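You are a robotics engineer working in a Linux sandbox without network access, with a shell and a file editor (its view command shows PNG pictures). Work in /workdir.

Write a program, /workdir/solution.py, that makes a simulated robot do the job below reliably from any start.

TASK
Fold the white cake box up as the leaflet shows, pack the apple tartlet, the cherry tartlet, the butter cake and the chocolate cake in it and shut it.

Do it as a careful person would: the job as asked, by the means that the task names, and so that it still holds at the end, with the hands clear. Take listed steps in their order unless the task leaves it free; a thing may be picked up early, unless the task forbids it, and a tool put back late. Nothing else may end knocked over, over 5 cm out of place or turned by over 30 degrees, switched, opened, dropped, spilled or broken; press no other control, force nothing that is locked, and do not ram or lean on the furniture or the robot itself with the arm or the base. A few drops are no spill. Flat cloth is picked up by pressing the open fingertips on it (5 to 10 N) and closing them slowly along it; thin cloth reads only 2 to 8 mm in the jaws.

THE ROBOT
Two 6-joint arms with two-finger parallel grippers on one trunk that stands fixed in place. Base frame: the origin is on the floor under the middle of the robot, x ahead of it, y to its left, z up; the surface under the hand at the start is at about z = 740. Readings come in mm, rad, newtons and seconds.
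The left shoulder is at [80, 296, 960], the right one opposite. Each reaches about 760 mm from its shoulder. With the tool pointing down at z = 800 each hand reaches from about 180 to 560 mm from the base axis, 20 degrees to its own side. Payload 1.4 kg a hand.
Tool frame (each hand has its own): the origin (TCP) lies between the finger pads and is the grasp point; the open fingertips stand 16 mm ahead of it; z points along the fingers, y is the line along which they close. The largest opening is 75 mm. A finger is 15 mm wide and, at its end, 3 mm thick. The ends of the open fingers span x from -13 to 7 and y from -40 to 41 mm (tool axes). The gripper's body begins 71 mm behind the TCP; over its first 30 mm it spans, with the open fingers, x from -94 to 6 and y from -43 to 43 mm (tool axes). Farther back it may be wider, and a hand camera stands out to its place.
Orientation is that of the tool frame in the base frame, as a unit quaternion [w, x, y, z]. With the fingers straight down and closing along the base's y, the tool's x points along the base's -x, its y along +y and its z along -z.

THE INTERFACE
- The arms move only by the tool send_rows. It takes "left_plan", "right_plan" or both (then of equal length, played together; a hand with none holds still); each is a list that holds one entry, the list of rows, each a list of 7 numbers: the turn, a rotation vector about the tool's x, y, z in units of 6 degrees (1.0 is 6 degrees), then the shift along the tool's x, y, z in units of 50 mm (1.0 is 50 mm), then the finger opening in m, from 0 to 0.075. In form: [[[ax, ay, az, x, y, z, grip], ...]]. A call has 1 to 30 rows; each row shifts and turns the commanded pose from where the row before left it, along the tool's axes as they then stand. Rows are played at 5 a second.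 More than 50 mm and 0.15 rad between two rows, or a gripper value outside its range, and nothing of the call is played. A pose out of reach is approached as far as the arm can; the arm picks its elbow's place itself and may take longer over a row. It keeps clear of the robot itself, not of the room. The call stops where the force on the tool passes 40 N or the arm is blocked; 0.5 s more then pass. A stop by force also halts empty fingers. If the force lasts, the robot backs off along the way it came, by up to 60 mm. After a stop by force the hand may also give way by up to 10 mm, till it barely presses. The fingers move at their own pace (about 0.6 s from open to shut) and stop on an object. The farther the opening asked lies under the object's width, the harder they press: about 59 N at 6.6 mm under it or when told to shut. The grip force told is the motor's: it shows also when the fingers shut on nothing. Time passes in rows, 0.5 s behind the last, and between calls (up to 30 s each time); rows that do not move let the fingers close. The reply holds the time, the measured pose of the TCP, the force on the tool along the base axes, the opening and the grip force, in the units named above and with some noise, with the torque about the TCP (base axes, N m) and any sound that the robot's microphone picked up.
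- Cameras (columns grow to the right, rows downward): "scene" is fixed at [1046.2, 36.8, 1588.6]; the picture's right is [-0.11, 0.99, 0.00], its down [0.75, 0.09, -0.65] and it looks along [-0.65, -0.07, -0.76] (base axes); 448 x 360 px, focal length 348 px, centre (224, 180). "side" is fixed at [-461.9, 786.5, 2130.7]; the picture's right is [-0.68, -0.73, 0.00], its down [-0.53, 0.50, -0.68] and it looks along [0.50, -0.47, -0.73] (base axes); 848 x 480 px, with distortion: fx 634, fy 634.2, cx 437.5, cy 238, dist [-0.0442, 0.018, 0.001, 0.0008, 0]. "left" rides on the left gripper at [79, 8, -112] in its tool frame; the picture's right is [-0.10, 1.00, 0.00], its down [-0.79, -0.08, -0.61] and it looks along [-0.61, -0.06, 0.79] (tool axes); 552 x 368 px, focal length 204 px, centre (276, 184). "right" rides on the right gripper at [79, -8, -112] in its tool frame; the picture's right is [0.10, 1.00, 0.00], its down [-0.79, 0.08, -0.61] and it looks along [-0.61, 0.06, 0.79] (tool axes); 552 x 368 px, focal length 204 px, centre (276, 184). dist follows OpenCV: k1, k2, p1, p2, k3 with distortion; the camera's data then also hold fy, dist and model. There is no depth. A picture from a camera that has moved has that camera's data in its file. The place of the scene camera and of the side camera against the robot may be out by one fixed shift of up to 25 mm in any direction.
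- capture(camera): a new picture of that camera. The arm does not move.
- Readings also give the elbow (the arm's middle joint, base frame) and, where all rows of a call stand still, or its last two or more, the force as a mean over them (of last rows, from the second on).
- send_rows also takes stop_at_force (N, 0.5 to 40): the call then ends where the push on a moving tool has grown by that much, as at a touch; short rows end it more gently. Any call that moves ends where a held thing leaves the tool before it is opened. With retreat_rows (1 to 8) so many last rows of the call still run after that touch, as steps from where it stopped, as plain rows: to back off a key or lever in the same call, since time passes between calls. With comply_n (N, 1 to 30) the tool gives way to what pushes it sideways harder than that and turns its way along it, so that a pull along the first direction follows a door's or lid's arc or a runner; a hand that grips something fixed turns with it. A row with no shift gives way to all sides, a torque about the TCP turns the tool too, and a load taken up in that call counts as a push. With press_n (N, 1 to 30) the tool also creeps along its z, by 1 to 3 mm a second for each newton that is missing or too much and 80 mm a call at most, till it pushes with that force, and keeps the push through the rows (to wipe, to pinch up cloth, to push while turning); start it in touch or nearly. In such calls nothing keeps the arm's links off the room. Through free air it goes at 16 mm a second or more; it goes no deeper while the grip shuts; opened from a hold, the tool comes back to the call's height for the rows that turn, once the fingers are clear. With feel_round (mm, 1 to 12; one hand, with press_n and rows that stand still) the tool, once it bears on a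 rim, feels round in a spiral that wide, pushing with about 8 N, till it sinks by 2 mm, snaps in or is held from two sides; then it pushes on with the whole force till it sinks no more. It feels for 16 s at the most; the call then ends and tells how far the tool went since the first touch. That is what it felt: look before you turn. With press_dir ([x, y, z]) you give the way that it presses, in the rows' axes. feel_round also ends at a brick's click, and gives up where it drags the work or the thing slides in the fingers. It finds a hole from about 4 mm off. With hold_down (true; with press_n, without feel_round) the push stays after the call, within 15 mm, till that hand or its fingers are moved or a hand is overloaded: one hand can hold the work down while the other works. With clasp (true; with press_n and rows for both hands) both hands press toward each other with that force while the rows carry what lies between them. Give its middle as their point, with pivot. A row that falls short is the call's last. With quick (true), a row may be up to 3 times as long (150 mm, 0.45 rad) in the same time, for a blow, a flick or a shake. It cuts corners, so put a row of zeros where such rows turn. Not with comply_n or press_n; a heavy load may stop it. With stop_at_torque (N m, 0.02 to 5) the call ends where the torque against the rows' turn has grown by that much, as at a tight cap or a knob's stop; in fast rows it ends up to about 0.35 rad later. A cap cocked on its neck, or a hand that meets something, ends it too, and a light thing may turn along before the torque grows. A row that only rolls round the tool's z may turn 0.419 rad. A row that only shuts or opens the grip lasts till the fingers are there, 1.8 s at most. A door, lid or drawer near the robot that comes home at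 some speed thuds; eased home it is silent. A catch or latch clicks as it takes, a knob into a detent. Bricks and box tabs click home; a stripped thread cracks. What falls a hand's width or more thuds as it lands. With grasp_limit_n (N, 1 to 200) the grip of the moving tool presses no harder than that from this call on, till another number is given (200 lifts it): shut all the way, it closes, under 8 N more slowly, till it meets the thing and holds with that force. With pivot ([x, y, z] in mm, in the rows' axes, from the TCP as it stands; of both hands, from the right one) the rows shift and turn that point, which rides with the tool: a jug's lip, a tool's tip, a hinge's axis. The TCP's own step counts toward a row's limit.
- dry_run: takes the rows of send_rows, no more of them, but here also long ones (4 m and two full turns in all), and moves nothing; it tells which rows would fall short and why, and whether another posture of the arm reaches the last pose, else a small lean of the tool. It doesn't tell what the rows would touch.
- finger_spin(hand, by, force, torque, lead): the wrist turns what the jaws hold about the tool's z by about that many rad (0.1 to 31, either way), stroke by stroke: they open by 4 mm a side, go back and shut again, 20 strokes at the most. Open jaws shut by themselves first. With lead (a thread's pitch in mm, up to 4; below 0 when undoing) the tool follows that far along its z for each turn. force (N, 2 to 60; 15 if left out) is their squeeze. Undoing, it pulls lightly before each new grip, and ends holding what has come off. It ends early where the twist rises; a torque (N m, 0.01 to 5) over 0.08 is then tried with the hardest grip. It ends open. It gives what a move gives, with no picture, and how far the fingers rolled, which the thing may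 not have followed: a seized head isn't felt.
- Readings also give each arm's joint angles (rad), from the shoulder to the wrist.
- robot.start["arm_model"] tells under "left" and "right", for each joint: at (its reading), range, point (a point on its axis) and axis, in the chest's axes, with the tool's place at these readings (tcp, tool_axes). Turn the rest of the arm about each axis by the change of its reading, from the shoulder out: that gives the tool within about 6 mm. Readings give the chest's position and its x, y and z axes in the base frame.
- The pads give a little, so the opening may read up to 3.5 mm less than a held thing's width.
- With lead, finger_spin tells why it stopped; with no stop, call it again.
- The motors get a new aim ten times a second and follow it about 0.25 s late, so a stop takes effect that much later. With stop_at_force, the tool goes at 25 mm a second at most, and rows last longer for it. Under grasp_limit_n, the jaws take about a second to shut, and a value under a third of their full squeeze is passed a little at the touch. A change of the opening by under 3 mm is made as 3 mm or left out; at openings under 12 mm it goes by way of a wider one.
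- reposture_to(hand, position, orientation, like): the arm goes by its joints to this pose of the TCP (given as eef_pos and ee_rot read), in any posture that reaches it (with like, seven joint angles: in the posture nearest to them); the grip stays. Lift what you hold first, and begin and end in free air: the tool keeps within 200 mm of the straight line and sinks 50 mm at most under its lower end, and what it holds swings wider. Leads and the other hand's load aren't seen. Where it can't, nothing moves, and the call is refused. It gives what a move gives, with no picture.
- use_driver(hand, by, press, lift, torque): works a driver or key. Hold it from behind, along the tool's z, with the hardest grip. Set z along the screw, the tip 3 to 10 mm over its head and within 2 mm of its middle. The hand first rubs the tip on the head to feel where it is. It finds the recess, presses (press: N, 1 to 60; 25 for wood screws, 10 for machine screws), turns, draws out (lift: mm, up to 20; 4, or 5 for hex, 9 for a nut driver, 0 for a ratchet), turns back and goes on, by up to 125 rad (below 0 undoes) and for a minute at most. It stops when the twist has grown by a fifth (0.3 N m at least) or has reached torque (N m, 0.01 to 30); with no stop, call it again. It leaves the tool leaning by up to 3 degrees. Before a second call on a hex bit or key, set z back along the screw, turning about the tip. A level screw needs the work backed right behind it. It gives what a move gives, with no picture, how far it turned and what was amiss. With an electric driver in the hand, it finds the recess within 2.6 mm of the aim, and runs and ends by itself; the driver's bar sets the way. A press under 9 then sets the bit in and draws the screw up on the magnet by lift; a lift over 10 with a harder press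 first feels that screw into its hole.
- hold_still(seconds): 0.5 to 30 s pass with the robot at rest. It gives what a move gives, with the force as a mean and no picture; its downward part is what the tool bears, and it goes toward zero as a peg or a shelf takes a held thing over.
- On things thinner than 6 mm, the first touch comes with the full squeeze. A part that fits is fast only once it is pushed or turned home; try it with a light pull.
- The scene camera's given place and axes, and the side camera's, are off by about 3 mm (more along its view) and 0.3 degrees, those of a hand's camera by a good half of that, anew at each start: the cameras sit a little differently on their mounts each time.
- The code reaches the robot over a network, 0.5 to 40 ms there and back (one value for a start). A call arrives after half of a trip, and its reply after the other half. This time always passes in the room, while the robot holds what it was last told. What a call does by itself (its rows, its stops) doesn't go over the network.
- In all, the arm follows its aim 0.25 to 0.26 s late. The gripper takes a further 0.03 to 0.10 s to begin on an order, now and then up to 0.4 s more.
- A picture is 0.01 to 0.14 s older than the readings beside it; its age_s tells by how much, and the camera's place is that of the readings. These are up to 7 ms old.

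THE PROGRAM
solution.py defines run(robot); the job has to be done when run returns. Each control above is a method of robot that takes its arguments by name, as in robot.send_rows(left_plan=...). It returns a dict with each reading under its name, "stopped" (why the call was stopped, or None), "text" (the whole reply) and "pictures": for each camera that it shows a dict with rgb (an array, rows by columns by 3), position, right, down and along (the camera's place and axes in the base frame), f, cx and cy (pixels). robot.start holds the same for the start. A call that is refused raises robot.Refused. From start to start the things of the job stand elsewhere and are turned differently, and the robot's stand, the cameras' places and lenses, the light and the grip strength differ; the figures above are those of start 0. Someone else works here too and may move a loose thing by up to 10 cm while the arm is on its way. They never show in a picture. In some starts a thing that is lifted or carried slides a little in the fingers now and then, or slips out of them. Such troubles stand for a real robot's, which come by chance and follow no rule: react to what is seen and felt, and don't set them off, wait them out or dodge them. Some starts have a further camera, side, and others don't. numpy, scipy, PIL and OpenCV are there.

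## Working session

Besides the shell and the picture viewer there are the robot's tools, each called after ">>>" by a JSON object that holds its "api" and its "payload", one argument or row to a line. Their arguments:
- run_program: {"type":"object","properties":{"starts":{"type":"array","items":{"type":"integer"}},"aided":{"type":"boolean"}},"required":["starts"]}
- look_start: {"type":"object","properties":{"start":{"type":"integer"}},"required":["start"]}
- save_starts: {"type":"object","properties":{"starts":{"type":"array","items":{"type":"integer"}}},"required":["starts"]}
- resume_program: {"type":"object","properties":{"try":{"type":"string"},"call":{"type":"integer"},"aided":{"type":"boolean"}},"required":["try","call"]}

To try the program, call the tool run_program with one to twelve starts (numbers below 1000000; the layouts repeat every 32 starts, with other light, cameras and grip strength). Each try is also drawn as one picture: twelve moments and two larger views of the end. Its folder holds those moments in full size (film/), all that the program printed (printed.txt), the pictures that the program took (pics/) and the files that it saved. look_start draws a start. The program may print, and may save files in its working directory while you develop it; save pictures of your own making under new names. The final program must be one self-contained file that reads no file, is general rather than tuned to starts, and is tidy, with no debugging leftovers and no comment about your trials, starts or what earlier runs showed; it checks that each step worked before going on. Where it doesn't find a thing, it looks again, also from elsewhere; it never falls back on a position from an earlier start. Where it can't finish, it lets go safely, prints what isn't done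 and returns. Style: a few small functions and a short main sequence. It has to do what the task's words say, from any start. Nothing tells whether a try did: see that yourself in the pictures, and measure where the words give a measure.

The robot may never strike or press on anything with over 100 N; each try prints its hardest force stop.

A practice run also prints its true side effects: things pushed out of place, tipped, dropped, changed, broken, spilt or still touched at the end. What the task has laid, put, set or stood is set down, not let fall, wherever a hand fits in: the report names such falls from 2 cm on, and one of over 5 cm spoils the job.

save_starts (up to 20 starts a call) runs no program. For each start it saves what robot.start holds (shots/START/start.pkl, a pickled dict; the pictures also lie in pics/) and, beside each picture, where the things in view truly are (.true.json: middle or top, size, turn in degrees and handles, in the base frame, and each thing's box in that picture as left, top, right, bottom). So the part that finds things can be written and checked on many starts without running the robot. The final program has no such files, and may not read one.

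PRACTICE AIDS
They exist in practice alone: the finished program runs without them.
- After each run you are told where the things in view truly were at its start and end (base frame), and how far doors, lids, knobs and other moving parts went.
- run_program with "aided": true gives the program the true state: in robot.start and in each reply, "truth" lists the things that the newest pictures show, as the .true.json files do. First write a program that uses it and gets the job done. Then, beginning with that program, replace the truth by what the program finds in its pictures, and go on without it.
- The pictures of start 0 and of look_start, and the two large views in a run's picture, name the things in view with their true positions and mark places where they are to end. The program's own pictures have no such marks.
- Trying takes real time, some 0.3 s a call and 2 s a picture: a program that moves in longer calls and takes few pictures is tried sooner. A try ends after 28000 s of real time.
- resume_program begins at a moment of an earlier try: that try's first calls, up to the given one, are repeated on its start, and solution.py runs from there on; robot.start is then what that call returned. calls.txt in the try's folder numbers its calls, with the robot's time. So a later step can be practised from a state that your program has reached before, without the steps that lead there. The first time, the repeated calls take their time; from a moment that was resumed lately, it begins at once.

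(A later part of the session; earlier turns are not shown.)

```bash
cd /workdir && cat src/d_vis.py src/e_rig.py src/f_find.py
```

```text
def rim(outline, step=4.0):
    """Points along an outline, and its direction at each."""
    corners = np.c_[outline, np.zeros(len(outline))]
    sides = [(a, b, int(np.linalg.norm(b - a) / step)) for a, b in zip(corners, np.roll(corners, -1, 0))]
    return np.array([(a + (b - a) * (k + 0.5) / n, unit(b - a)) for a, b, n in sides for k in range(n)]).swapaxes(0, 1)


RIMS = {name: rim(panel[3]) for name, panel in PANELS.items()}
RIMS['floor'] = np.hstack([RIMS['floor'], *map(rim, SLOTS)])
CELL = 4.0
GRID = np.stack(np.meshgrid(np.arange(0, 1100, CELL), np.arange(-760, 760, CELL), [TABLE]), -1)[:, :, 0]


def blueness(rgb):
    return np.log((rgb[..., 2] + 8) / (rgb[..., 0] + 8))


def sample(image, uv, border=cv2.BORDER_REPLICATE):
    return cv2.remap(image, *np.moveaxis(uv, -1, 0).astype(np.float32), cv2.INTER_LINEAR, borderMode=border)


def grown(mask, by):
    """The mask grown by so many pixels, or shrunk if that is below 0."""
    disc = cv2.getStructuringElement(cv2.MORPH_ELLIPSE, (2 * abs(by) + 1,) * 2)
    return (cv2.dilate if by > 0 else cv2.erode)(mask.astype(np.uint8), disc) > 0


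def draw(shape, panels):
    """A mask of polygons, each given as rings in pixels."""
    mask = np.zeros(shape, np.uint8)
    for rings in panels:
        cv2.fillPoly(mask, [np.int32(8 * np.clip(ring, -2e4, 2e4)) for ring in rings], 1, shift=3)
    return mask


def faces(box, state):
    """Both faces and the middle of every panel, as rings of corners."""
    return [[apply(T, np.c_[ring, np.full(len(ring), z)]) for ring in [PANELS[name][3]] + SLOTS * (name == 'floor')]
            for name, T in panel_poses(box, state).items() for z in (-SKIN, 0, SKIN)]


class View:
    """A picture with its camera's pose, sorted by colour into the blue table and the white card."""

    def __init__(self, pic):
        self.pose = pose(pic['position'], square([pic['right'], pic['down'], pic['along']]).T)
        self.focus, self.centre = pic['f'], np.array([pic['cx'], pic['cy']]) - 0.5
        self.rgb = cv2.GaussianBlur(pic['rgb'].astype(np.float32), (0, 0), 0.7)
        self.shape, blue = self.rgb.shape[:2], blueness(self.rgb)
        self.tint = blue - np.median(np.r_[0.4, blue[(blue > 0.2) & (self.rgb[..., 2] > 70)]])
        self.table = (self.tint > -0.2) & (self.rgb[..., 2] > 60)
        self.card = (self.tint < -0.2) & (self.tint > -0.75) & (self.rgb.min(2) > 75)

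    def pixels(self, points, camera=None):
        """Where points lie in the picture, for the camera's own pose or another."""
        d = apply(inv(self.pose if camera is None else camera), points)
        return self.focus * d[..., :2] / np.maximum(d[..., 2:], 5.0) + self.centre

    def at(self, layer, points=GRID):
        """A layer of the picture as seen at points in the room; 0 outside the picture."""
        return sample(layer.astype(np.float32), np.clip(self.pixels(points), -9, 9e3), cv2.BORDER_CONSTANT)

    def silhouette(self, box, state, camera=None):
        return draw(self.shape, [[self.pixels(ring, camera) for ring in rings] for rings in faces(box, state)])

    def belies(self, box, state, camera=None):
        """Whether the table shows where the box should be."""
        inside = grown(self.silhouette(box, state, camera), -4)
        return self.table[inside].sum() > 0.04 * self.card[inside].sum() + 60

    def search(self, place, state):
        """The places where the box's shape fits the picture best, the best first."""
        evidence, eye, found = self.at(1.0 * self.card - self.table), self.pose[:3, 3], []
        cast = lambda P: (eye + (P - eye) * (eye[2] - TABLE) / (eye[2] - P[:, 2:]))[:, :2]
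        for yaw in range(-180, 180, 4):
            shape = draw((201, 201), [[(cast(ring) - place[:2]) / CELL + 100 for ring in rings] for rings in faces(on_table(*place[:2], yaw), state)[1::3]]) > 0
            inner, outer = shape & ~grown(shape, -6), grown(shape, 4) & ~shape
            fit = cv2.filter2D(evidence, -1, shape / shape.sum() + inner / inner.sum() - 2 * outer / outer.sum(), borderType=cv2.BORDER_CONSTANT)
            found.append((fit.max(), *GRID.reshape(-1, 3)[fit.argmax(), :2], yaw))
        peaks = [f for k, f in enumerate(found) if f[0] >= max(found[(k + d) % len(found)][0] for d in range(-5, 6))]
        return [np.array(f[1:]) for f in sorted(peaks, reverse=True)[:2]]

    def outline(self, camera, state):
        """The points of the panels' rims that lie on the box's silhouette: panel, places in it, outward directions in the picture."""
        mask, found = 255 * self.silhouette(np.eye(4), state, camera), []
        for (name, T), face in itertools.product(panel_poses(np.eye(4), state).items(), (SKIN * Z, -SKIN * Z)):
            (P, along), C = RIMS[name], inv(T) @ camera
            uv, ahead, inward, behind = (self.pixels(P + face + d, C) for d in (0, along, np.cross(Z, along), -2 * face))
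            out = (ahead - uv)[:, ::-1] * (1, -1) / (np.linalg.norm(ahead - uv, axis=1)[:, None] + 1e-9)
            out *= np.sign(np.sum(out * (uv - inward), 1))[:, None]
            ok = (apply(inv(C), P)[:, 2] > 30) & np.all((uv > 4) & (uv + 5 < self.shape[::-1]), 1) & (np.sum(out * (uv - behind), 1) >= 0)
            ok &= sample(mask, (uv + 2.2 * out)[None])[0] < 60
            if ok.any():
                found.append((name, P[ok] + face, out[ok]))
        return found

    def edges(self, uv, out, reach):
        """How far out from each point the best step from card to table lies, and whether there is one."""
        steps = np.arange(-reach - 3, reach + 3.01, 0.5)
        rgb = sample(self.rgb, uv[:, None] + out[:, None] * steps[:, None])
        inner, outer, slope = rgb[:, :-12], rgb[:, 12:], rgb[:, 5:-7, 0] - rgb[:, 7:-5, 0]
        ok = (blueness(outer) - blueness(inner) > 0.15) & (inner[..., 0] > np.maximum(1.15 * outer[..., 0], 60))
        ok &= (outer[..., 2] > 0.25 * inner[..., 2]) & (inner[..., 2] > 0.75 * inner[..., 0])
        score = ok * slope * (1 - 0.5 * (steps[6:-6] / reach) ** 2)
        i, k = np.arange(len(uv)), np.clip(score.argmax(1), 1, score.shape[1] - 2)
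        a, b, c = (slope[i, k + d] for d in (-1, 0, 1))
        return steps[6 + k] + np.clip(0.25 * (a - c) / np.minimum(a - 2 * b + c, -1e-3), -0.5, 0.5), score[i, k] > 6

    def fit(self, camera, cover, state, free, reaches):
        """Lay the model's outline on the picture's. Given are the camera's pose in the box's frame with its covariance, and
        the spreads of the angles to be measured. Returns the camera's nudge, its covariance and the new state, or None."""
        prior = np.diag(np.r_[np.zeros(6), 1 / np.square(list(free.values()))])
        prior[:6, :6] = np.linalg.inv(cover)
        guess = lambda x: (nudge(camera, x), {**state, **{name: state.get(name, 0) + by for name, by in zip(free, x[6:])}})

        def where(x):
            C, angles = guess(x)
            poses = panel_poses(inv(C), angles)
            return self.pixels(np.vstack([apply(poses[name], P) for name, P, _ in points]), np.eye(4))

        x = np.zeros(len(prior))
        for reach in reaches:
            points = self.outline(*guess(x))
            if not points:
                return None
            out, uv, dx = np.vstack([p[2] for p in points]), where(x), 0 * x
            off, seen = self.edges(uv, out, reach)
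            J = np.stack([np.sum((where(x + 0.05 * e) - uv) * out, 1) / 0.05 for e in np.eye(len(x))], 1)
            for k in range(8):
                weight = 0.5 * seen / (1 + ((off - J @ dx) / max(0.6, reach / (2 + k))) ** 2)
                H = (J.T * weight) @ J + prior
                dx = np.linalg.solve(H, (J.T * weight) @ off - prior @ x)
            x = x + dx
        good = np.sum(seen & (np.abs(off - J @ dx) < 1.2))
        self.stats = good, seen.sum(), len(seen)
        if good >= max(30, 0.7 * seen.sum(), 0.15 * len(seen)):
            return x[:6], np.linalg.inv(H)[:6, :6], guess(x)[1]


NO_PUSH = np.zeros(3)
TOP = block(np.eye(4), (100, -2000, 600), (2000, 2000, TABLE))
AMPLE = 20.0
NEAR, FAR = (12, 8, 5, 3, 3), (24, 16, 10, 6, 4, 3)


class Rig:
    """Both arms, what is known of the box and of the things round it, and moves that keep clear of them."""

    def __init__(self, robot):
        self.robot = robot
        self.arms = [Arm(robot.start, name) for name in SIGN]
        self.place, self.angles = np.array([420.0, 0, 0]), {}
        self.table, self.tall, self.low = None, [], []
        self.cover = np.diag(np.r_[99, 99, 30, Arm.SPREAD, Arm.SPREAD] ** 2)
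        self.holder = None
        self.random = np.random.default_rng(0)

    @property
    def box(self):
        return on_table(*self.place)

    def other(self, arm):
        return self.arms[arm is self.arms[0]]

    def scene(self, without=(), box=None, **angles):
        """The box's panels as blocks, with some creases at other angles."""
        blocks = panel_blocks(self.box if box is None else box, {**self.angles, **angles})
        return blocks, blocks[[name not in without for name in BRICK_NAMES]]

    def margin(self, arm, q, width, scene, others, T=None):
        """How freely the arm stands at q, in mm; below 0 it cannot stand there."""
        slack = 2.5 * arm.slack(q)
        if slack < 0:
            return slack - 50
        fingers, body, hull = arm.balls(q, width, T)
        things = [*STAND, *self.tall, *self.low]
        return min(slack, room(body, [TOP, *things, *scene[0]]) - 5, room(fingers, things) - 3, 4 * room(fingers, scene[1]),
                   4 * (min(fingers[:, 2] - fingers[:, 3]) - TABLE + 7), apart(body[:len(HAND)], body[len(HAND) + 4:]) + 10,
                   room(hull, STAND) - 10, apart(hull, others) - 15 if len(others) else AMPLE)

    def body(self, arm, q=None, push=NO_PUSH):
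        q = arm.aim if q is None else q
        return arm.balls(q + arm.give(q, push), 0)[2]

    def swept(self, option):
        """The balls of an option's arm at all its stations: where they are, and where they are sent to make their push."""
        arm, _, stations = option[:3]
        return (np.vstack([self.body(arm, arm.joints(s[0])) for s in stations]),
                np.vstack([self.body(arm, arm.joints(s[0]), *s[3:]) for s in stations]))

    def ranked(self, options, others=(), keep=1, least=0):
        """The best of the options (arm, cost, [(pose, opening, scene)], details) that have the least margin asked, with their scores."""
        best = []
        for option in sorted(options, key=lambda o: o[1]):
            arm, cost, stations = option[:3]
            bar, margin = best[-1][0] if len(best) == keep else -np.inf, AMPLE
            for T, width, scene, *_ in stations[-1:] + stations[:-1]:
                if margin - cost <= bar or margin < least:
                    break
                margin = min(margin, self.margin(arm, arm.joints(T), width, scene, others, T))
            if margin >= least and margin - cost > bar:
                best = sorted(best + [(margin - cost, option)], key=lambda b: -b[0])[:keep]
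        return best

    def play(self, plans, **options):
        """Run each arm in plans through its steps (joint angles, opening, push); tell whether all were played."""
        while all(plans.values()):
            sent, rows = {arm: [(arm.sent, arm.aim)] for arm in plans}, {arm: [] for arm in plans}
            for arm, steps in plans.items():
                for step in steps[:30]:
                    rows[arm].append(arm.row(*step))
                    sent[arm].append((arm.sent, arm.aim))
            self.reply = self.robot.send_rows(**{arm.name + '_plan': [rows[arm]] for arm in plans}, **options)
            for arm in self.arms:
                arm.hear(self.reply)
            short = re.search(r'row (\d+).*short by ([\d.]+) mm', ' '.join(str(self.reply[key]) for key in self.reply if 'out of reach' in key))
            done = 30
            if self.reply['stopped']:
                log('STOP', self.reply['stopped'])
                for arm in plans:
                    arm.rebase()
                slid = re.search(r'row (\d+).*left the tool', self.reply['stopped'])
                if not slid:
                    return False
                done = int(slid[1]) - 1
            elif short:
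                log('SHORT', short[0])
                for arm in plans:
                    (before, arm.aim), (after, _) = sent[arm][int(short[1]) - 1:][:2]
                    step = gap(before, after)
                    arm.sent = nudge(before, step * max(0, 1 - float(short[2]) / (np.linalg.norm(step[:3]) + 0.1)))
                return False
            plans = {arm: steps[done:] for arm, steps in plans.items()}
        return True

    def together(self, moves, **options):
        """Move each arm in moves through its (poses, openings, pushes)."""
        plans = {arm: list(zip(map(arm.joints, poses), np.broadcast_to(arm.grip if grip is None else grip, len(poses)), np.broadcast_to(push, (len(poses), 3))))
                 for arm, (poses, grip, push) in moves.items()}
        if not self.play(plans, **options):
            raise Trouble('an arm was stopped')

    def move(self, arm, poses, grip=None, push=NO_PUSH, **options):
        self.together({arm: (poses, grip, push)}, **options)

    def go(self, arm, T, grip=None, push=NO_PUSH, step=15.0, **options):
        self.move(arm, line(arm.true(arm.aim), T, step), grip, push, **options)

    def route(self, arm, goal, width):
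        """Joint angles along a free way to the goal: straight if possible, else by way of higher places."""
        scene, others = self.scene(), self.body(self.other(arm))
        margin = lambda q: self.margin(arm, q, width, scene, others)
        ends = [(arm.true(q)[:3, 3], q, margin(q)) for q in (arm.aim, goal)]

        def leg(a, b):
            n = int(max(np.abs(b - a).max() / 0.12, np.abs(b - a)[:5].sum() / 0.16, np.abs(b - a)[:3].sum() / 0.075)) + 1
            return np.linspace(a, b, n + 1)[1:]

        def free(q):
            at = arm.true(q)[:3, 3]
            return margin(q) >= min(35, *(min(m, 15) - 2 + 0.2 * np.linalg.norm(at - p) for p, _, m in ends), 2.5 * arm.slack(q) - 0.1,
                                    *(apart(b[:len(HAND)], b[len(HAND) + 4:]) + 9 for b in [arm.balls(q, width)[1]]))

        def via(q, reach):
            T = pose(self.random.normal([-0.2 * reach, 0, reach], reach / 3)) @ arm.true(q)
            return arm.joints(nudge(T, np.r_[0, 0, 0, self.random.normal(0, reach / 8, 3)]))

        for attempt in range(150):
            a, b = (via(q, self.random.uniform(40, 90 + 3 * attempt)) for q in (arm.aim, goal))
            stops = [arm.aim, *([], [b], [a], [a, b])[min(attempt, 3)], goal]
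            if min(map(arm.slack, stops[1:-1]), default=9) < 3:
                continue
            legs = [leg(*pair) for pair in zip(stops, stops[1:])]
            if all(free(q) for qs in legs for q in qs):
                return [q for qs in legs for q in (*qs, qs[-1])]
        raise Trouble(f'no free way for the {arm.name} arm')

    def travel(self, arm, T, grip=None):
        grip = arm.grip if grip is None else grip
        if not self.play({arm: [(q, grip, NO_PUSH) for q in self.route(arm, arm.joints(T), grip)]}):
            raise Trouble(f'the {arm.name} arm was stopped on its way')
        if not arm.settle():
            log('RESYNC', arm.name, np.degrees(arm.q - arm.aim))
            self.play({arm: [(arm.aim, grip, NO_PUSH)] * 2})

    def park(self, arm):
        self.travel(arm, tool_at([270, -300 * SIGN[arm.name], TABLE + 190], DOWN))

    def snap(self, arm):
        """A view from a hand's camera, placed where that truly is."""
        reply = self.robot.capture(camera=arm.name)
        self.truth = reply.get('truth')
        view = View(reply['pictures'][arm.name])
        view.arm, view.mount, view.pic = arm, inv(arm.read) @ view.pose, reply['pictures'][arm.name]
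        arm.errors[25:] = 0
        view.pose = nudge(arm.true() @ view.mount, arm.errors[19:25])
        return view

    def match(self, view, place, moved, free, reaches):
        """Fit the box to a view, and learn from that where the box, its free panels and the arm are. Tells whether it fitted."""
        arm, n, cover = view.arm, len(Arm.SPREAD), self.cover.copy()
        own = np.arange(n) + 3 + n * self.arms.index(arm)
        cover[own[25:]] = cover[:, own[25:]] = 0
        cover[own[25:], own[25:]] = Arm.SPREAD[25:] ** 2
        cover[:3, :3] += np.diag(np.square([moved[0], moved[0], moved[1]]))
        camera = lambda x: inv(on_table(*x[:3])) @ nudge(arm.true(x=x[own]) @ view.mount, x[own[19:25]])
        x = np.r_[place, self.arms[0].errors, self.arms[1].errors]
        C, J = camera(x), np.zeros((6, len(x)))
        for i in (0, 1, 2, *own):
            J[:, i] = gap(C, camera(x + 0.01 * (np.arange(len(x)) == i))) / 0.01
        S = J @ cover @ J.T
        fit = view.fit(C, S, self.angles, free, reaches)
        record(self, view, C, S, free, fit)
        if not fit or view.belies(inv(nudge(C, fit[0])), fit[2], np.eye(4)):
            return False
        shift, spread, self.angles = fit
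        K = cover @ J.T @ np.linalg.inv(S)
        x += K @ shift
        x += K @ gap(camera(x), nudge(C, shift))
        self.cover = cover - K @ (S - spread) @ K.T
        self.place, self.arms[0].errors, self.arms[1].errors = x[:3], x[3:3 + n], x[3 + n:]
        view.pose = self.box @ camera(x)
        return True

    def look(self, arm, moved=(0.5, 0.2), free={}):
        """Check the box from where the hand is. It may have moved by about so many mm and degrees."""
        view = self.snap(arm)
        view.fitted = self.match(view, self.place, moved, free, NEAR)
        if not view.fitted and view.belies(self.box, self.angles):
            raise Trouble('the box is not as expected')
        return view

    def search(self, arm, free={}):
        """Find the box wherever it is in the hand's picture."""
        view = self.snap(arm)
        view.fitted = (self.table is not None and self.match(view, self.place, (5, 2), free, FAR)
                       or any(self.match(view, place, (60, 15), free, FAR) for place in view.search(self.place, self.angles)))
        return view


def viewing(rig, arm, target, distance, yaw):
    """Ways to look at a point from that far, with the hand turned by about yaw from the way to its base."""
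    home = unit((arm.point[0] - target) * [1, 1, 0])
    sight, scene = turn(Y, -14) @ Z, rig.scene()
    for lean, more, extra in itertools.product(range(0, 51, 10), (0, -20, 20), (0, 50, 100)):
        R = turn(np.cross(Z, home), lean) @ turn(Z, yaw + more + np.degrees(np.arctan2(-home[1], -home[0]))) @ DOWN
        yield arm, lean / 5 + abs(more) / 10 + extra / 20, [(tool_at(target, R, HAND[0, :3] + (distance + extra) * sight), 75, scene)]


def face(rig, arm, target, distance, yaw=0):
    """Turn a hand's camera on a point of the table, if there is a way."""
    best = rig.ranked(viewing(rig, arm, np.r_[target[:2], TABLE], distance, yaw), rig.body(rig.other(arm)))
    if best:
        rig.travel(arm, best[0][1][2][0][0], 75)
    return bool(best)


def sight(rig, arm, free):
    """A view of the whole box. If the box is not found, the hand looks from other places."""
    rig.park(rig.other(arm))
    for shift, yaw in (((0, 0), 0), ((0, 0), 40), ((0, 160), -20), ((0, -160), 20), ((120, 0), -40)):
        if face(rig, arm, rig.place[:2] + shift, 320, yaw):
            view = rig.search(arm, free)
            if view.fitted:
                return view
    raise Trouble('the box is not to be seen')


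def chart(rig, views):
    """Map the table and what stands on it: that is wherever no view shows the table or the box."""
    free = sum(view.at(grown(grown(view.table, -1), 1) | grown(view.silhouette(rig.box, rig.angles), 3)) for view in views) > 0.5
    outlines = lambda mask: [np.float32(CELL * ring[:, 0] + GRID[0, 0, :2]) for ring in cv2.findContours(np.uint8(mask), cv2.RETR_EXTERNAL, cv2.CHAIN_APPROX_SIMPLE)[0]]
    first = rig.table is None
    if first:
        rig.table = cv2.convexHull(max(outlines(grown(free, -4)), key=cv2.contourArea))[:, 0]
    taken = draw(free.shape, [[(rig.table - GRID[0, 0, :2]) / CELL]]) & ~free
    warm = sum(view.at((view.tint < -0.95) & (view.rgb[..., 0] > 70)) for view in views) > 0.5
    rig.low = []
    for ring in outlines(grown(grown(taken, -4), 4)):
        centre, size, yaw = cv2.minAreaRect(ring)
        if np.prod(size) < 5e4 and warm[draw(free.shape, [[(ring - GRID[0, 0, :2]) / CELL]]) > 0].mean() > 0.2:
            rig.low.append(block(on_table(*centre, yaw), np.r_[size, 0] / -2 - (3, 3, 0), np.r_[size, 56] / 2 + (3, 3, 0)))
        elif first and np.prod(size) > 2e4:
            corners = cv2.approxPolyDP(ring, 12, True)[:, 0]
            walls = [block(on_table(*a, np.degrees(np.arctan2(*(b - a)[::-1]))), (0, -5, 0), (np.linalg.norm(b - a), 5, 300)) for a, b in zip(corners, np.roll(corners, -1, 0))]
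            rig.tall += [wall for wall in walls if room(np.array([[350, y, TABLE, 0] for y in (-150, 0, 150)]), wall) < 450]


def survey(rig, free={}):
    """Find the box and chart its surroundings. The first time, more views also teach how the arms differ from their readings."""
    views = []
    for arm in rig.arms:
        views.append(sight(rig, arm, free))
        beside = (430, -300 * SIGN[arm.name])
        for target, distance, yaw in [(rig.place, 220, 55), (rig.place, 220, -55)] * (rig.table is None) + [(beside, 340, 0)]:
            if face(rig, arm, target, distance, yaw):
                views.append(rig.snap(arm))
                rig.match(views[-1], rig.place, (0.5, 0.2), {}, FAR)
    chart(rig, views)
    note_views(rig, views)
```

```bash
cd /workdir && sed -n 1,270p src/g_ops.py
```

```text
STRADDLE = 34.0
DOUBLE = 'front', 'top', 'inner', 'right front ear', 'left front ear'
SPOTS = {'side': [(110, -35), (110, 0), (110, 35)], 'ear': [(112, 102), (109, 115)], 'wing': [(97, 195), (97, 220)],
         'flap': [(-40, 274), (0, 274), (40, 274)], 'inner': [(-50, -146), (0, -146), (50, -146)]}


def facing(normal, along, lean, flip):
    """A tool orientation that closes along normal and points along the other direction, leaned round normal."""
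    y = flip * unit(normal)
    z = turn(unit(normal), lean) @ unit(along - y * (y @ along))
    return np.c_[np.cross(y, z), y, z]


FLOOR = list(itertools.product((-62, 0, 62), (-45, 0, 48)))


def sendable(rig, arm, q, force, others):
    body = rig.body(arm, q, -force * Z)
    return room(body, STAND) > 18 and apart(body, others) > 18


def presses(rig, arm, scenes, spots, force, others):
    """Ways for the shut fingers to hold the box down at one of the spots."""
    now = rig.scene()
    for (x, y), lean, way, yaw in itertools.product(spots, (0, 20, 35), (-70, -35, 0, 35, 70), (-90, -45, 0, 45, 90)):
        if lean or not way:
            spot = apply(rig.box, [x, y, 3])
            home = unit((arm.point[0] - spot) * [1, 1, 0])
            R = turn(turn(Z, way) @ np.cross(Z, home), lean) @ turn(Z, yaw + np.degrees(np.arctan2(-home[1], -home[0]))) @ DOWN
            T = tool_at(spot + 5 * abs(R[2, 0]) * Z, R)
            q = arm.joints(T)
            if arm.slack(q) < 0:
                continue
            able = min(force, arm.strength(q, -Z))
            if able > 0.75 * force and sendable(rig, arm, q, able, others):
                yield arm, lean / 20 + force - able, [(pose(45 * Z) @ T, 0, now)] + [(pose(6 * Z) @ T, 0, scene) for scene in scenes], inv(rig.box) @ T, (x, y), able


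def let_go(rig):
    arm, rig.holder = rig.holder, None
    if arm:
        rig.go(arm, arm.true(arm.aim))
        rig.go(arm, pose(45 * Z) @ arm.true(arm.aim))
    return arm


def whole(scene):
    """The scene for a hand that only holds the box down: it keeps well away from every raised panel."""
    blocks = scene[0].copy()
    blocks[np.abs(blocks[:, 2, 2]) < 0.97, :, 4] += 7
    return scene[0], blocks


def best_pair(rig, options, spots, force, least=0):
    """The best option for one hand that leaves room for the other to hold the box down, and that hold."""
    options = list(options)
    alone = rig.ranked(options, keep=12, least=least)
    if not spots or not alone:
        return alone and (alone[0][1], None)
    holder = rig.holder
    if holder and not callable(spots) and rig.spot in spots and 0.75 * force < rig.force <= force and not least:
        for score, option in rig.ranked([o for o in options if o[0] is not holder], rig.body(holder), least=8):
            above = pose(6 * Z) @ holder.true(holder.aim)
            if score > alone[0][0] - 8 and min(rig.margin(holder, holder.aim, 0, whole(s[2]), [], above) for s in option[2]) > 5 and sendable(rig, holder, holder.aim, rig.force, rig.swept(option)[1]):
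                return option, 'same'
    best, top = None, -np.inf
    for score, option in alone:
        if score > top + 1:
            arm, cost, stations = option[:3]
            swept, sent = rig.swept(option)
            holds = (h for h in spots() if h[0] is not arm) if callable(spots) else presses(rig, rig.other(arm), [whole(s[2]) for s in stations[::2]], spots, force, sent)
            for other, hold in rig.ranked(holds, swept, least=least):
                if min(score, other - cost) > top:
                    best, top = (option, hold), min(score, other - cost)
    return best


def hold_down(rig, hold):
    holder, _, _, G, spot, force = hold
    rig.travel(holder, pose(45 * Z) @ rig.box @ G, 0)
    rig.look(holder)
    T = rig.box @ G
    down = [pose(up * Z) @ T for up in (35, 25, 16, 9, 4, 1)]
    rig.holder, rig.spot, rig.force = holder, spot, force
    rig.move(holder, down + [T] * 7, push=np.outer([0] * 7 + [0.1, 0.25, 0.45, 0.65, 0.85, 1], -force * Z))


def prepare(rig, what, ways, spots=(), force=15, wish=None):
    """Pick one of the ways to do a step, after moving the box if need be. The other hand holds it down at one of the spots, or is parked."""
    for attempt in range(3):
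        pair = best_pair(rig, ways(), spots, force)
        if pair or not wish:
            break
        relocate(rig, wish, lambda: best_pair(rig, ways(), spots, force, 4 + 2 * attempt))
    if not pair:
        raise Trouble(f'no way to {what}')
    option, hold = pair
    log('plan', what, option[0].name, option[1], 'hold', hold if hold in (None, 'same') else hold[1] if callable(spots) else hold[4:])
    if callable(spots):
        let_go(rig)
        rig.park(option[0])
        return pair
    if hold != 'same':
        let_go(rig)
        rig.park(option[0] if hold else rig.other(option[0]))
        if hold:
            hold_down(rig, hold)
    return option


def clearance(rig, state):
    """How far the blank is from the things round it."""
    points = np.vstack([apply(T, RIMS[name][0][::2]) for name, T in panel_poses(rig.box, state).items()])
    return room(np.c_[points, np.zeros(len(points))], [*STAND, *rig.tall, *rig.low])


def relocate(rig, wish, good):
    """Drag the box by a side to the free place nearest to the one wished for that is good for the next step."""
    start, least = rig.place, min(12, clearance(rig, rig.angles) - 1)
    steps = np.array(list(itertools.product(range(-3, 4), range(-7, 8), range(-3, 4))))
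    for step in sorted(steps, key=lambda step: np.linalg.norm(step * (1, 0.6, 1))):
        goal = wish + step * (20, 25, 10)
        dx, dy = (inv(rig.box) @ on_table(*goal))[:2, 3]
        states = sweep(rig.angles, {'dx': dx, 'dy': dy, 'spin': wrap(goal[2] - start[2])})
        if clearance(rig, states[-1]) < 12 or any(clearance(rig, state) < least for state in states):
            continue
        rig.place = goal
        fine = good()
        rig.place = start
        ways = lambda: (way for hand in SIGN for way in pinching(rig, hand + ' side', states, range(-40, 41, 10)))
        if fine and rig.ranked(ways()):
            log('plan move', start.round(), goal)
            grasp = prepare(rig, 'move the box', ways)
            pinch(rig, grasp, {grasp[3]: 3})
            dx, dy = (inv(rig.box) @ on_table(*goal))[:2, 3]
            follow(rig, grasp, {'dx': dx, 'dy': dy, 'spin': wrap(goal[2] - rig.place[2])})
            carried(rig, grasp)
            release(rig, grasp[0])
            rig.look(grasp[0], (4, 2)); peek(rig, 'moved', grasp[0])
            return
    raise Trouble('no good place for the box')


def tilted(rig, panel, by):
    """The state with the blank tipped up about a crease whose panel stays on the table."""
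    s = np.sign(PANELS[panel][1][0])
    return {'roll': -s * by, panel: by}


def rubbing(rig, panel, edges, states, roll):
    """Ways for the inner face of one finger to take a point of a panel's edge along through the states."""
    width, out = 45, np.cross(Z, PANELS[panel][2])
    frames = [panel_poses(np.eye(4), {**rig.angles, **angles})[panel] for angles in states]
    picks = np.unique(np.linspace(0, len(states) - 1, 2 + len(states) // 15).astype(int))
    scenes = {k: rig.scene([panel, *PANELS][:1 if roll > 10 else None], **states[k]) for k in picks}
    finger = unit(Z + np.tan(np.radians(roll)) * out)
    along = np.array([F[:3, :3] @ out for F in frames])
    past = np.cross(finger, along) @ PANELS[panel][2]
    inward = -np.where(past[:, None] > 0, along, finger)
    for arm, (cost, edge), lean, flip in itertools.product(rig.arms, enumerate(edges), (0, -15, 15, -30, 30, -42, 42), (1, -1)):
        R = facing(np.tan(np.radians(roll)) * Z - out, -Z, lean, flip)
        arc = np.array([apply(F, [*edge, -SKIN]) for F in frames])
        first = min((arc[0, 2] - 5 * abs(R[2, 0])) / finger[2], 12)
        overlap = np.interp(np.maximum.accumulate(past), (0, 0.4), (first, 12 - 5 * abs(R[2, 0])))
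        path = [tool_at(p, R, TIP - flip * width / 2 * Y) for p in arc + overlap[:, None] * inward]
        stations = [(pose(14 * out + 30 * Z) @ path[0], 0), (pose(14 * out) @ path[0], 0)] + [(path[k], k) for k in scenes]
        yield arm, abs(lean) / 4 + cost, [(rig.box @ T, width, scenes[k]) for T, k in stations], path, out, along


def steer(rig, arm, rows):
    """Play rows of a pose and a push, both in the box's frame, and perhaps an opening."""
    poses, pushes, *widths = zip(*rows)
    return rig.move(arm, [rig.box @ T for T in poses], *widths, push=np.array(pushes) @ rig.box[:3, :3].T)


def engage(rig, option, press, free={}):
    """Bring the fingertip down beside the panel's edge, and against it."""
    arm, _, stations, path, out, _ = option
    rig.travel(arm, stations[0][0], stations[0][1])
    rig.look(arm, free=free)
    steer(rig, arm, [(pose(off * out + up * Z) @ path[0], -inward * out - down * Z) for off, up, inward, down in (
        (13, 18, 0, 0), (12, 9, 0, 0), (12, 4, 0, 0), (12, 1, 0, 0), (11, 0, 0, 1.5), (7, 0, 1, 2), (3, 0, 1.5, 2),
        *((0, 0, part * press, 3) for part in (0.35, 0.55, 0.8, 1)))])
    peek(rig, 'edge', arm)


def pry(rig, panel, edges, spots, wish=None):
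    """Hold a panel down and tip the rest of the blank up by the opposite edge, so that the panel stays a little raised."""
    hand, kind = panel.split()
    s, tilts = SIGN[hand], np.r_[0:6:0.75, 6:43:2]
    ways = lambda: rubbing(rig, f'{OPPOSITE[hand]} {kind}', [(-s * x, y) for x, y in edges], [tilted(rig, panel, by) for by in tilts], 8)
    option = prepare(rig, 'pry up the ' + panel, ways, [(s * x, y) for x, y in spots], 26, wish)
    arm, _, _, path, out, along = option
    engage(rig, option, 7)
    pushes = 1.2 * np.cross(PANELS[panel][2], -along) - 7 * along
    steer(rig, arm, list(zip(path, pushes))); peek(rig, 'top', arm)
    down = path[:12:-1]
    steer(rig, arm, [(T, -press * out) for T, press in zip(down, np.linspace(6, 2, len(down)))]
          + [(pose(off * out - 2 * Z) @ path[12], NO_PUSH) for off in (0, 4, 10, 20, 35)])
    let_go(rig)
    rig.angles[panel] = 9
    rig.look(arm, (2, 1), {panel: 5}); peek(rig, 'pried', arm)


def bend(rig, panel, edges, spots, top, force, wish=None):
    """Push a raised panel over with a fingertip, well past upright, and let its crease set there."""
    s, axis = SIGN[panel.split()[0]], PANELS[panel][2]
    bends = np.r_[np.arange(rig.angles[panel], 40, 2.5), np.arange(top, max(40, rig.angles[panel]), -4)[::-1]]
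    ways = lambda: rubbing(rig, panel, [(s * x, y) for x, y in edges], [{panel: a} for a in bends], 25)
    option = prepare(rig, 'bend the ' + panel, ways, [(s * x, y) for x, y in spots], 26, wish)
    arm, _, _, path, out, along = option
    engage(rig, option, 7)
    normal = np.cross(axis, along)
    ways = normal * np.interp(bends, (65, 90), (1, 1.33))[:, None] - along * np.interp(bends, (9, 65), (1.5, 0))[:, None]
    cuts = np.r_[0, np.searchsorted(bends, (60, 90, 120, 140)), len(bends)]
    for part in [*map(slice, cuts, cuts[1:]), slice(-1, None), slice(-1, None)]:
        steer(rig, arm, list(zip(path[part], force * ways[part])))
        lag = arm.lag(rig.box[:3, :3] @ normal[part][-1])
        force += 0.6 * lag
        log('  at', bends[part][-1], 'lag', lag, 'force', force)
    peek(rig, 'bent', arm)
    rig.robot.hold_still(seconds=6)
    rest = KEEPS * top
    back = np.flatnonzero(bends > rest - 8)[::-2]
    steer(rig, arm, [(path[k], force * ways[k] * max(0, bends[k] - rest) / (top - rest)) for k in back]
          + [(pose(off * out + up * Z) @ path[back[-1]], NO_PUSH) for off, up in ((6, 4), (12, 15), (15, 30), (15, 45))])
    rig.angles[panel] = rest
    rig.look(arm, (2, 1), {panel: 8}); peek(rig, 'set', arm)


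KEEPS = 0.59


def pinching(rig, panel, states, leans, spots=None, now=None, width=STRADDLE):
    """Ways to pinch a panel and follow it through the states. Shutting the fingers twists it to the first of them."""
    now, words = now or rig.angles, panel.split()
    ahead, parts = abs(states[0].get(panel, 0) - now.get(panel, 0)), DOUBLE if panel == 'front' else [panel]
    mirror = [SIGN.get(words[0], 1), -1 if 'front' in words else 1, 1]
    picks = [states[k] for k in np.unique(np.linspace(0, len(states) - 1, 6).astype(int))]
    frames = [(panel_poses(rig.box, state)[panel], rig.scene(parts, **state)) for state in picks]
    now, scene = panel_poses(rig.box, now)[panel], rig.scene(parts, **now)
    square_on, width = np.cross(PANELS[panel][2], Z), width + 0.5 * ahead
    for spot, lean, flip in itertools.product(spots or SPOTS[words[-1]], leans, (1, -1)):
        spot = np.r_[spot, 0][:3] * mirror
        G = tool_at(spot, facing(Z, square_on, lean, flip))
        T = tool_at(apply(now, spot), (frames[0][0] @ G)[:3, :3])
        stations = [(backed(T, by), width, scene) for by in (45, 0)] + [(P @ G, 3, scene) for P, scene in frames]
        for arm in rig.arms:
            yield arm, ahead / 8, stations, panel, G, states


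def follow(rig, grasp, *stops, push=NO_PUSH, helper=None):
    states = sweep(rig.angles, *stops)
    frames = [panel_poses(rig.box, state) for state in states]
    push = np.array([push * F['lid'][:3, 2] for F in frames]) if np.isscalar(push) else push
    rig.together({way[0]: ([F[way[3]] @ way[4] for F in frames], None, force) for way, force in ((grasp, push), (helper, -0.5 * push - 2 * Z)) if way})
    rig.angles = states[-1]


def pinch(rig, grasp, free, moved=(0.5, 0.2)):
    arm, _, stations, panel, G, states = grasp
    rig.travel(arm, *stations[0][:2])
    if free is not None:
        rig.look(arm, moved, free)
    spot = apply(panel_poses(rig.box, rig.angles)[panel] @ G, TIP)
    rig.angles[panel] = max(rig.angles.get(panel, 0), states[0].get(panel, 0))
    end = panel_poses(rig.box, rig.angles)[panel] @ G
    T = tool_at(spot, end[:3, :3])
    shut = line(T, end, 6)
    rig.move(arm, line(arm.true(arm.aim), backed(T, 35)) + line(backed(T, 35), T, 8))
```

```bash
cd /workdir && sed -n 270,520p src/g_ops.py
```

```text
    rig.move(arm, line(arm.true(arm.aim), backed(T, 35)) + line(backed(T, 35), T, 8))
    rig.move(arm, shut + shut[-1:] * 3, np.r_[np.linspace(arm.grip, 14, len(shut)), 0, 0, 0])
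    peek(rig, 'pinched', arm)
    if arm.width < 1:
        raise Trouble(f'missed the {panel}')
    arm.bite = inv(panel_poses(rig.box, rig.angles)[panel]) @ arm.true()


def release(rig, arm, width=STRADDLE):
    T = arm.true(arm.aim)
    rig.move(arm, [T] * 2 + line(T, backed(T, 45)), width)


def crease(rig, grasp):
    """Bend the pinched panel as planned, let the crease set, ease it back and let go."""
    arm, _, _, panel, _, states = grasp
    top = states[-1][panel]
    follow(rig, grasp, {panel: top}); peek(rig, 'bent', arm)
    rig.robot.hold_still(seconds=6 if top > 140 else 2)
    follow(rig, grasp, {panel: max(KEEPS * top, states[0].get(panel, 0))})
    release(rig, arm, STRADDLE + max(0, rig.angles[panel] - KEEPS * top))
    rig.angles[panel] = KEEPS * top


def tuck(rig, ear):
    """Fold an ear in till it stays square to its side."""
    side, s = PANELS[ear][0], SIGN[ear.split()[0]]
    spots = [(-s * x, y) for x in (0, 60) for y in (-150, -100, -45, 0, 45, 100, 150, 200)]
    now = {**rig.angles, side: min(rig.angles[side], 86)}
    ways = lambda: ((arm, cost + (156 - top) / 2, *rest) for top in (156, 151) for ahead in (10, 30, 50)
                    for arm, cost, *rest in pinching(rig, ear, sweep({**now, ear: now.get(ear, 0) + ahead}, {ear: top}),
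                                                     [a + b for a in (-90, 90) for b in (0, -10, 10, -20, 20, -30, 30)]))
    grasp = prepare(rig, 'fold the ' + ear, ways, spots, 14, (390, 0, -90))
    log('plan   top', grasp[5][0][ear], grasp[5][-1][ear])
    pinch(rig, grasp, {ear: 10, side: 2})
    crease(rig, grasp); peek(rig, 'folded', grasp[0])


CHAIN = 'front', 'top', 'inner'
BACK_OF_FLOOR = list(itertools.product((-30, -10, 10, 30), (20, 42)))


def tip_forward(rig):
    """Hold the front wall down and tip the box up by a side, so that the wall stays raised."""
    states = sweep(rig.angles, {'pitch': 46, 'front': 46})
    ways = lambda: (way for hand in SIGN for way in pinching(rig, hand + ' side', states, range(-40, 41, 10), spots=[(110, 20), (110, 45)]))
    grasp = prepare(rig, 'tip the box forward', ways, list(itertools.product((0, -45, 45), (-97, -106))), 24, (420, 0, -90))
    pinch(rig, grasp, {grasp[3]: 3})
    follow(rig, grasp, states[-1], push=3 * Z); peek(rig, 'tipped', grasp[0])
    rig.robot.hold_still(seconds=4)
    follow(rig, grasp, {'pitch': 27, 'front': 27}, push=Z); peek(rig, 'back', grasp[0])
    let_go(rig)
    follow(rig, grasp, {'pitch': 0}); peek(rig, 'down', grasp[0])
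    release(rig, grasp[0])
    rig.look(grasp[0], (3, 1.5), {'front': 5})


def rolling(rig, states, pushes):
    """Ways for the back of one finger to push the front wall up and the inner wall over, while the other opens to come down outside."""
    frames = [panel_poses(np.eye(4), state)['inner'] for state in states]
    widths = [np.interp(state['top'], (15, 48), (12, 48)) for state in states]
    scenes = {k: rig.scene(('floor', *CHAIN), **states[k]) for k in np.linspace(0, len(states) - 1, 7).astype(int)}
    for arm, x, lean, flip in itertools.product(rig.arms, (0, 45, -45), (0, -15, 15, -30, 30), (1, -1)):
        R, path = facing(Y, -Z, lean, flip), []
        for F, state, width in zip(frames, states, widths):
            roll = turn(X, np.interp(state['front'], (45, 90), (6, 0)))
            finger = roll @ unit([0, 0.21, 1])
            inward = F[:3, 1] if np.cross(finger, F[:3, 1])[0] > 0 else -finger
            edge = apply(F, [x, -174.5 if x else -171.5, -SKIN])
            path.append(tool_at(edge + ((17 if x else 14) - 5 * abs(R[2, 0])) * inward, roll @ R, TIP + flip * (width / 2 + 2) * Y))
        home = tool_at([x, -70.5, 3.5 + 5 * abs(R[2, 0])], R)
        stations = [(pose([0, -14, up]) @ path[0], 0) for up in (35, 0)] + [(path[k], k) for k in scenes] + [(home, len(path) - 1)]
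        yield arm, abs(lean) / 4, [(rig.box @ T, widths[k], scenes[k], rig.box[:3, :3] @ pushes[k]) for T, k in stations], path, home, widths


def roll_over(rig):
    stops = (rig.angles['front'], 0, 0), (rig.angles['front'] + 18, 7, 6), (90, 7, 6), (90, 90, 10), (90, 90, 25)
    states = sweep(*(dict(zip(CHAIN, stop)) for stop in stops), step=3.5)
    frames = [panel_poses(np.eye(4), state)['inner'] for state in states]
    total = np.array([sum(state.values()) for state in states])
    forces = np.interp(total, (total[0], total[0] + 25, 103, 115, 190, 195), (0, 2.6, 2.2, 4.6, 5.4, 7))
    pushes = [force * F[:3, 2] - F[:3, 1] * np.interp(a, (55, 85), (-force, 0)) for force, F, a in zip(forces, frames, total)]
    option = prepare(rig, 'roll the front wall over', lambda: rolling(rig, states, pushes), BACK_OF_FLOOR, 17, (420, 0, -90))
    arm, _, stations, path, home, widths = option
    rig.travel(arm, *stations[0][:2])
    rig.look(arm, free={'front': 5}); peek(rig, 'behind', arm)
    rows = [(pose([0, y, z]) @ path[0], NO_PUSH, 12) for y, z in ((-14, 24), (-14, 12), (-14, 0), (-10, 0), (-5, 0))] + list(zip(path, pushes, widths))
    steer(rig, arm, rows); peek(rig, 'rolled', arm)
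    top = path[-1][2, 3] - home[2, 3]
    steer(rig, arm, [(pose([0, 13, top]) @ home, [0, 1, -8], 36)] * 2
          + [(pose([0, 13, up]) @ home, [0, 2, -9], 36) for up in np.linspace(top, 0, 12)] + [(pose(13 * Y) @ home, [0, 2, -3], 36)]); peek(rig, 'down', arm)
    steer(rig, arm, [(pose(max(w - 10, 0) / 2 * Y) @ home, [0, 2, -1], w) for w in (32, 28, 24, 20, 16, 12, 8, 4, 0, 0, 0)]); peek(rig, 'squeezed', arm)
    rig.angles.update(dict.fromkeys(CHAIN, 90))
    steer(rig, arm, [(pose(up * Z) @ home, NO_PUSH, 24) for up in (0, 0, 10, 25, 40, 55, 68)])
    rig.look(arm, (4, 2))
    top = pose([0, 1.5, 48]) @ home
    steer(rig, arm, [(pose(up * Z) @ top, -force * Z, 0) for up, force in ((20, 0), (20, 0), (12, 0), (6, 0), (2, 0), (0, 3), (0, 8), (0, 14), (0, 20), (0, 26), (0, 30))]); peek(rig, 'pressed', arm)
    rig.robot.hold_still(seconds=3)
    steer(rig, arm, [(pose(up * Z) @ top, -force * Z) for up, force in ((0, 20), (0, 10), (0, 0), (15, 0), (30, 0))]); peek(rig, 'locked', arm)


WALL = [(x, 95, 3.5) for x in (0, 55, -55)]


def braced(rig, holds, states):
    """The holds, checked also against where the other hand takes the box."""
    scenes = {}
    for arm, cost, stations, panel, *rest in holds:
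        if panel not in scenes:
            scenes[panel] = [rig.scene(DOUBLE if panel == 'front' else [panel], **state) for state in states]
        yield arm, cost, stations + [(*stations[2][:2], scene) for scene in scenes[panel]], panel, *rest


def carried(rig, grasp):
    """Update the box's place and pitch from where the hand that pinches it has got to."""
    arm, _, _, panel, _, _ = grasp
    poses = panel_poses(rig.box, rig.angles)
    floor = arm.true() @ inv(arm.bite) @ inv(poses[panel]) @ poses['floor']
    yaw = np.degrees(np.arctan2(floor[1, 0], floor[0, 0]))
    rig.place = np.r_[(apply(floor, -74 * Y) + turn(Z, yaw) @ (74 * Y))[:2], rig.place[2] + wrap(yaw - rig.place[2])]
    pitched = {'pitch': np.degrees(np.arcsin(floor[2, 1]))} if rig.angles.get('pitch') else {}
    rig.angles = {name: a for name, a in rig.angles.items() if name in PANELS} | pitched


def fold_flap(rig):
    """One hand tips the box by its front wall so that the other can take the flap by one end, stand the lid up with it, and fold it."""
    tipped = {**rig.angles, 'pitch': 26}
    states = sweep(tipped, {'pitch': 0, 'back': 50}, {'back': 90}, {'back': 55}, {'flap': 95})
    ways = lambda: (way for s in (1, -1) for way in pinching(rig, 'flap', states, s * np.arange(40, 111, 10), [(-s * 56, 285)], tipped, 60))
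    holds = lambda: braced(rig, pinching(rig, 'front', sweep(rig.angles, tipped), range(-45, 46, 15), WALL), [{'back': 90, 'lid': 10}])
    grasp, hold = prepare(rig, 'fold the flap', ways, holds, wish=(405, -20, -70))
    arm = grasp[0]
    pinch(rig, hold, {})
    follow(rig, hold, {'pitch': 28}, push=-1.5 * Z); peek(rig, 'tipped', hold[0])
    carried(rig, hold); log('   carried', rig.place, rig.angles['pitch'])
    pinch(rig, grasp, None)
    follow(rig, grasp, {'pitch': 0, 'back': 50}, {'back': 92}, push=2, helper=hold); peek(rig, 'upright', arm)
    rig.robot.hold_still(seconds=6)
    follow(rig, grasp, {'back': 55}, helper=hold); peek(rig, 'ajar', arm)
    follow(rig, grasp, {'flap': 95}, push=-1.2); peek(rig, 'bent', arm)
    rig.robot.hold_still(seconds=4)
    follow(rig, grasp, {'flap': 55})
    release(rig, arm); peek(rig, 'free', arm)
    carried(rig, hold)
    release(rig, hold[0])


LID = 'back', 'lid', 'flap', 'right wing', 'left wing', 'right back ear', 'left back ear'
BEAK = turn(X, 45) @ np.c_[Y, X, -Z]


def cupping(state, lean, flip):
    """The open hand with one fingertip on the lid and, once that is well over, the other behind the back wall: pose, opening, lever."""
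    F = panel_poses(np.eye(4), state)['lid']
    lever, angle = np.interp(state['back'] + state['lid'], (95, 140), (118, 58)), np.radians(max(state['lid'], 55))
    span = 58 * np.sin(angle) + 2, 58 * np.cos(angle) + 15
    R = turn(X, -np.degrees(np.arctan2(span[1], span[0]))) @ facing(Y, -Z, lean, flip)
    width = np.hypot(*span) + np.interp(state['lid'], (45, 55), (5, 0))
    return tool_at(apply(F, [0, 120.7 + lever, -SKIN - 5 * abs(R[2, 0])]), R, TIP - flip * width / 2 * Y), width, lever


def shutting(rig, states):
    scenes = {k: rig.scene(LID, **states[k]) for k in np.linspace(0, len(states) - 1, 8).astype(int)}
    for arm, lean, flip in itertools.product(rig.arms, (0, -12, 12, -24, 24), (1, -1)):
        stations = [(rig.box @ T, width, scenes[k]) for k in scenes for T, width, _ in [cupping(states[k], lean, flip)]]
        yield arm, abs(lean) / 3, [(rig.box @ pose([0, 30, up]) @ inv(rig.box) @ stations[0][0], *stations[0][1:]) for up in (45, 0)] + stations, (lean, flip)


def poking(state, rest):
    """The shut fingers, set steeper than they rest, with their foremost corner against the flap."""
    F = panel_poses(np.eye(4), state)['flap']
    return tool_at(apply(F, [0, 259 + 30, -SKIN]), rest[:3, :3] @ turn(Y, -20), [6, 0, 16])


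def tucking(rig, lids, flaps):
    """Ways for the shut fingers to lie on the front wall while the lid comes over, and then to push the flap in."""
    scenes = [rig.scene(DOUBLE, **state) for state in lids[::5]]
    for arm, swivel in itertools.product(rig.arms, (0, 10, -10, 20, -20)):
        R = turn(Z, swivel) @ BEAK
        T = tool_at([0, -70.5, 48], R, [-10, 0, 10])
        stations = [(pose([0, -20, 40]) @ T, scenes[0])] + [(pose(6 * Z) @ T, scene) for scene in scenes]
        yield arm, abs(swivel) / 4, [(rig.box @ T, 0, scene) for T, scene in stations + [(poking(state, T), rig.scene(('lid', 'flap', *DOUBLE), **state)) for state in flaps[::5]]], T


def shut(rig):
    lids = sweep({'lid': 0, **rig.angles}, {'back': 90, 'lid': 8}, {'lid': 57}, step=4)
    flaps = sweep(lids[-1], {'back': 85, 'lid': 64, 'flap': 103}, step=4)
    down = sweep(flaps[-1], {'lid': 81, 'flap': 102}, step=2)
    (arm, _, stations, style), (helper, _, posts, rest) = prepare(rig, 'shut the lid', lambda: shutting(rig, lids + down), lambda: tucking(rig, lids, flaps + down), wish=(390, 0, 0))
    rig.travel(helper, *posts[0][:2])
    rig.look(helper); peek(rig, 'before', helper)
    steer(rig, helper, [(pose(up * Z) @ rest, -force * Z) for up, force in ((30, 0), (20, 0), (12, 0), (6, 0), (2, 0), (0, 2), (0, 5), (0, 8), (0, 10))]); peek(rig, 'holding', helper)
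    rig.travel(arm, *stations[0][:2]); peek(rig, 'behind', arm)
    first, width, _ = cupping(lids[0], *style)
    steer(rig, arm, [(pose([0, y, z]) @ first, NO_PUSH, width) for y, z in ((30, 30), (30, 15), (30, 0), (20, 0), (10, 0))])
    rig.tmp = rig.arms.index(arm), style, rest, lids, flaps, down; save(rig, 'behind')
    shut2(rig)


def shut2(rig):
    k, style, rest, lids, flaps, down = rig.tmp
    flaps = sweep(lids[-1], {'back': 85, 'lid': 64, 'flap': 103}, step=4)
    down = sweep(flaps[-1], {'lid': 81, 'flap': 102}, step=2)
    arm, helper = rig.arms[k], rig.arms[1 - k]
    B = rig.box[:3, :3]
    more = 0
    for part in [*np.array_split(lids, 4), lids[-1:]]:
        rows = []
        for state in part:
            T, width, lever = cupping(state, *style)
            normal = panel_poses(np.eye(4), state)['lid'][:3, 2]
            moment = 180 * min(1, 0.2 + (state['back'] + state['lid'] - lids[0]['back']) / 40)
            rows.append((T, (moment / (lever + 47 * (state['back'] < 90)) + more) * normal, width))
        steer(rig, arm, rows)
        more += 0.6 * arm.lag(B @ normal); log('   more', more)
    rig.angles = lids[-1]; peek(rig, 'over', arm)
    steer(rig, helper, [(pose([0, y, z]) @ rest, -force * Z) for y, z, force in ((0, 0, 5), (0, 0, 0), (0, 5, 0), (-15, 8, 0), (-30, 8, 0), (-45, 8, 0))])
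    T = poking(lids[-1], rest)
    rig.travel(helper, rig.box @ pose([0, -10, 25]) @ T); peek(rig, 'at flap', helper)
    steer(rig, helper, [(pose([0, -by, 2.5 * by]) @ T, NO_PUSH) for by in (7, 4, 2)]); peek(rig, 'touch', helper)
    more = np.zeros(3)
    for part in [*np.array_split(flaps, 4), flaps[-1:], *np.array_split(down, 4)]:
        rows = {arm: [], helper: []}
        for state in part:
            frames = panel_poses(np.eye(4), state)
            poke = 3.5 / 30 * (state['flap'] - lids[0]['flap']) * frames['flap'][:3, 2] + more
            T, width, lever = cupping({**state, 'back': 90, 'lid': state['back'] + state['lid'] - 92}, *style)
            push = 2 * frames['lid'][:3, 2]
            push[1] = min(push[1], -0.7 * poke[1])
            rows[arm].append((rig.box @ T, width, B @ push))
            rows[helper].append((rig.box @ poking(state, rest), 0, B @ poke))
        rig.together({a: tuple(zip(*rows[a])) for a in rows})
        more += [0, *(0.5 * helper.lag(B @ way) for way in (Y, Z))]
        log('  at', brief({k: state[k] for k in ('back', 'lid', 'flap')}), 'more', more, 'L', arm.lag(B @ frames['lid'][:3, 2])); peek(rig, 'flap', helper)
    save(rig, 'entered')
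    T, width, _ = cupping({'back': 90, 'lid': 79}, *style)
    P = poking(down[-1], rest)
    rig.together({arm: ([rig.box @ T] * 6, width, [B @ [0, -1 - 3 * f, -4] for f in (0.6, 0.3, 0, 0, 0, 0)]),
                  helper: ([rig.box @ pose([0, -y, 2]) @ P for y in (0, 2, 5, 12, 20, 30)], 0, [B @ poke * f for f in (0.6, 0.3, 0, 0, 0, 0)])}); peek(rig, 'out', helper)
    T = pose([0, 16, 2]) @ rest
    rig.go(helper, rig.box @ pose([0, -45, 45]) @ T)
    steer(rig, helper, [(pose([0, y, z]) @ T, -force * Z) for y, z, force in ((-20, 45, 0), (0, 45, 0), (0, 35, 0), (0, 26, 1), (0, 18, 3), (0, 10, 4), (0, 4, 5), (0, 0, 7), (0, 0, 12))]); peek(rig, 'home', helper)
    rig.go(arm, backed(arm.true(arm.aim), 50), 75)
    rig.robot.hold_still(seconds=8)
    steer(rig, helper, [(pose(z * Z) @ T, -force * Z) for z, force in ((0, 8), (0, 4), (0, 0), (5, 0), (15, 0), (30, 0), (50, 0))]); peek(rig, 'shut', helper)
    rig.robot.hold_still(seconds=10); peek(rig, 'later', helper)
```

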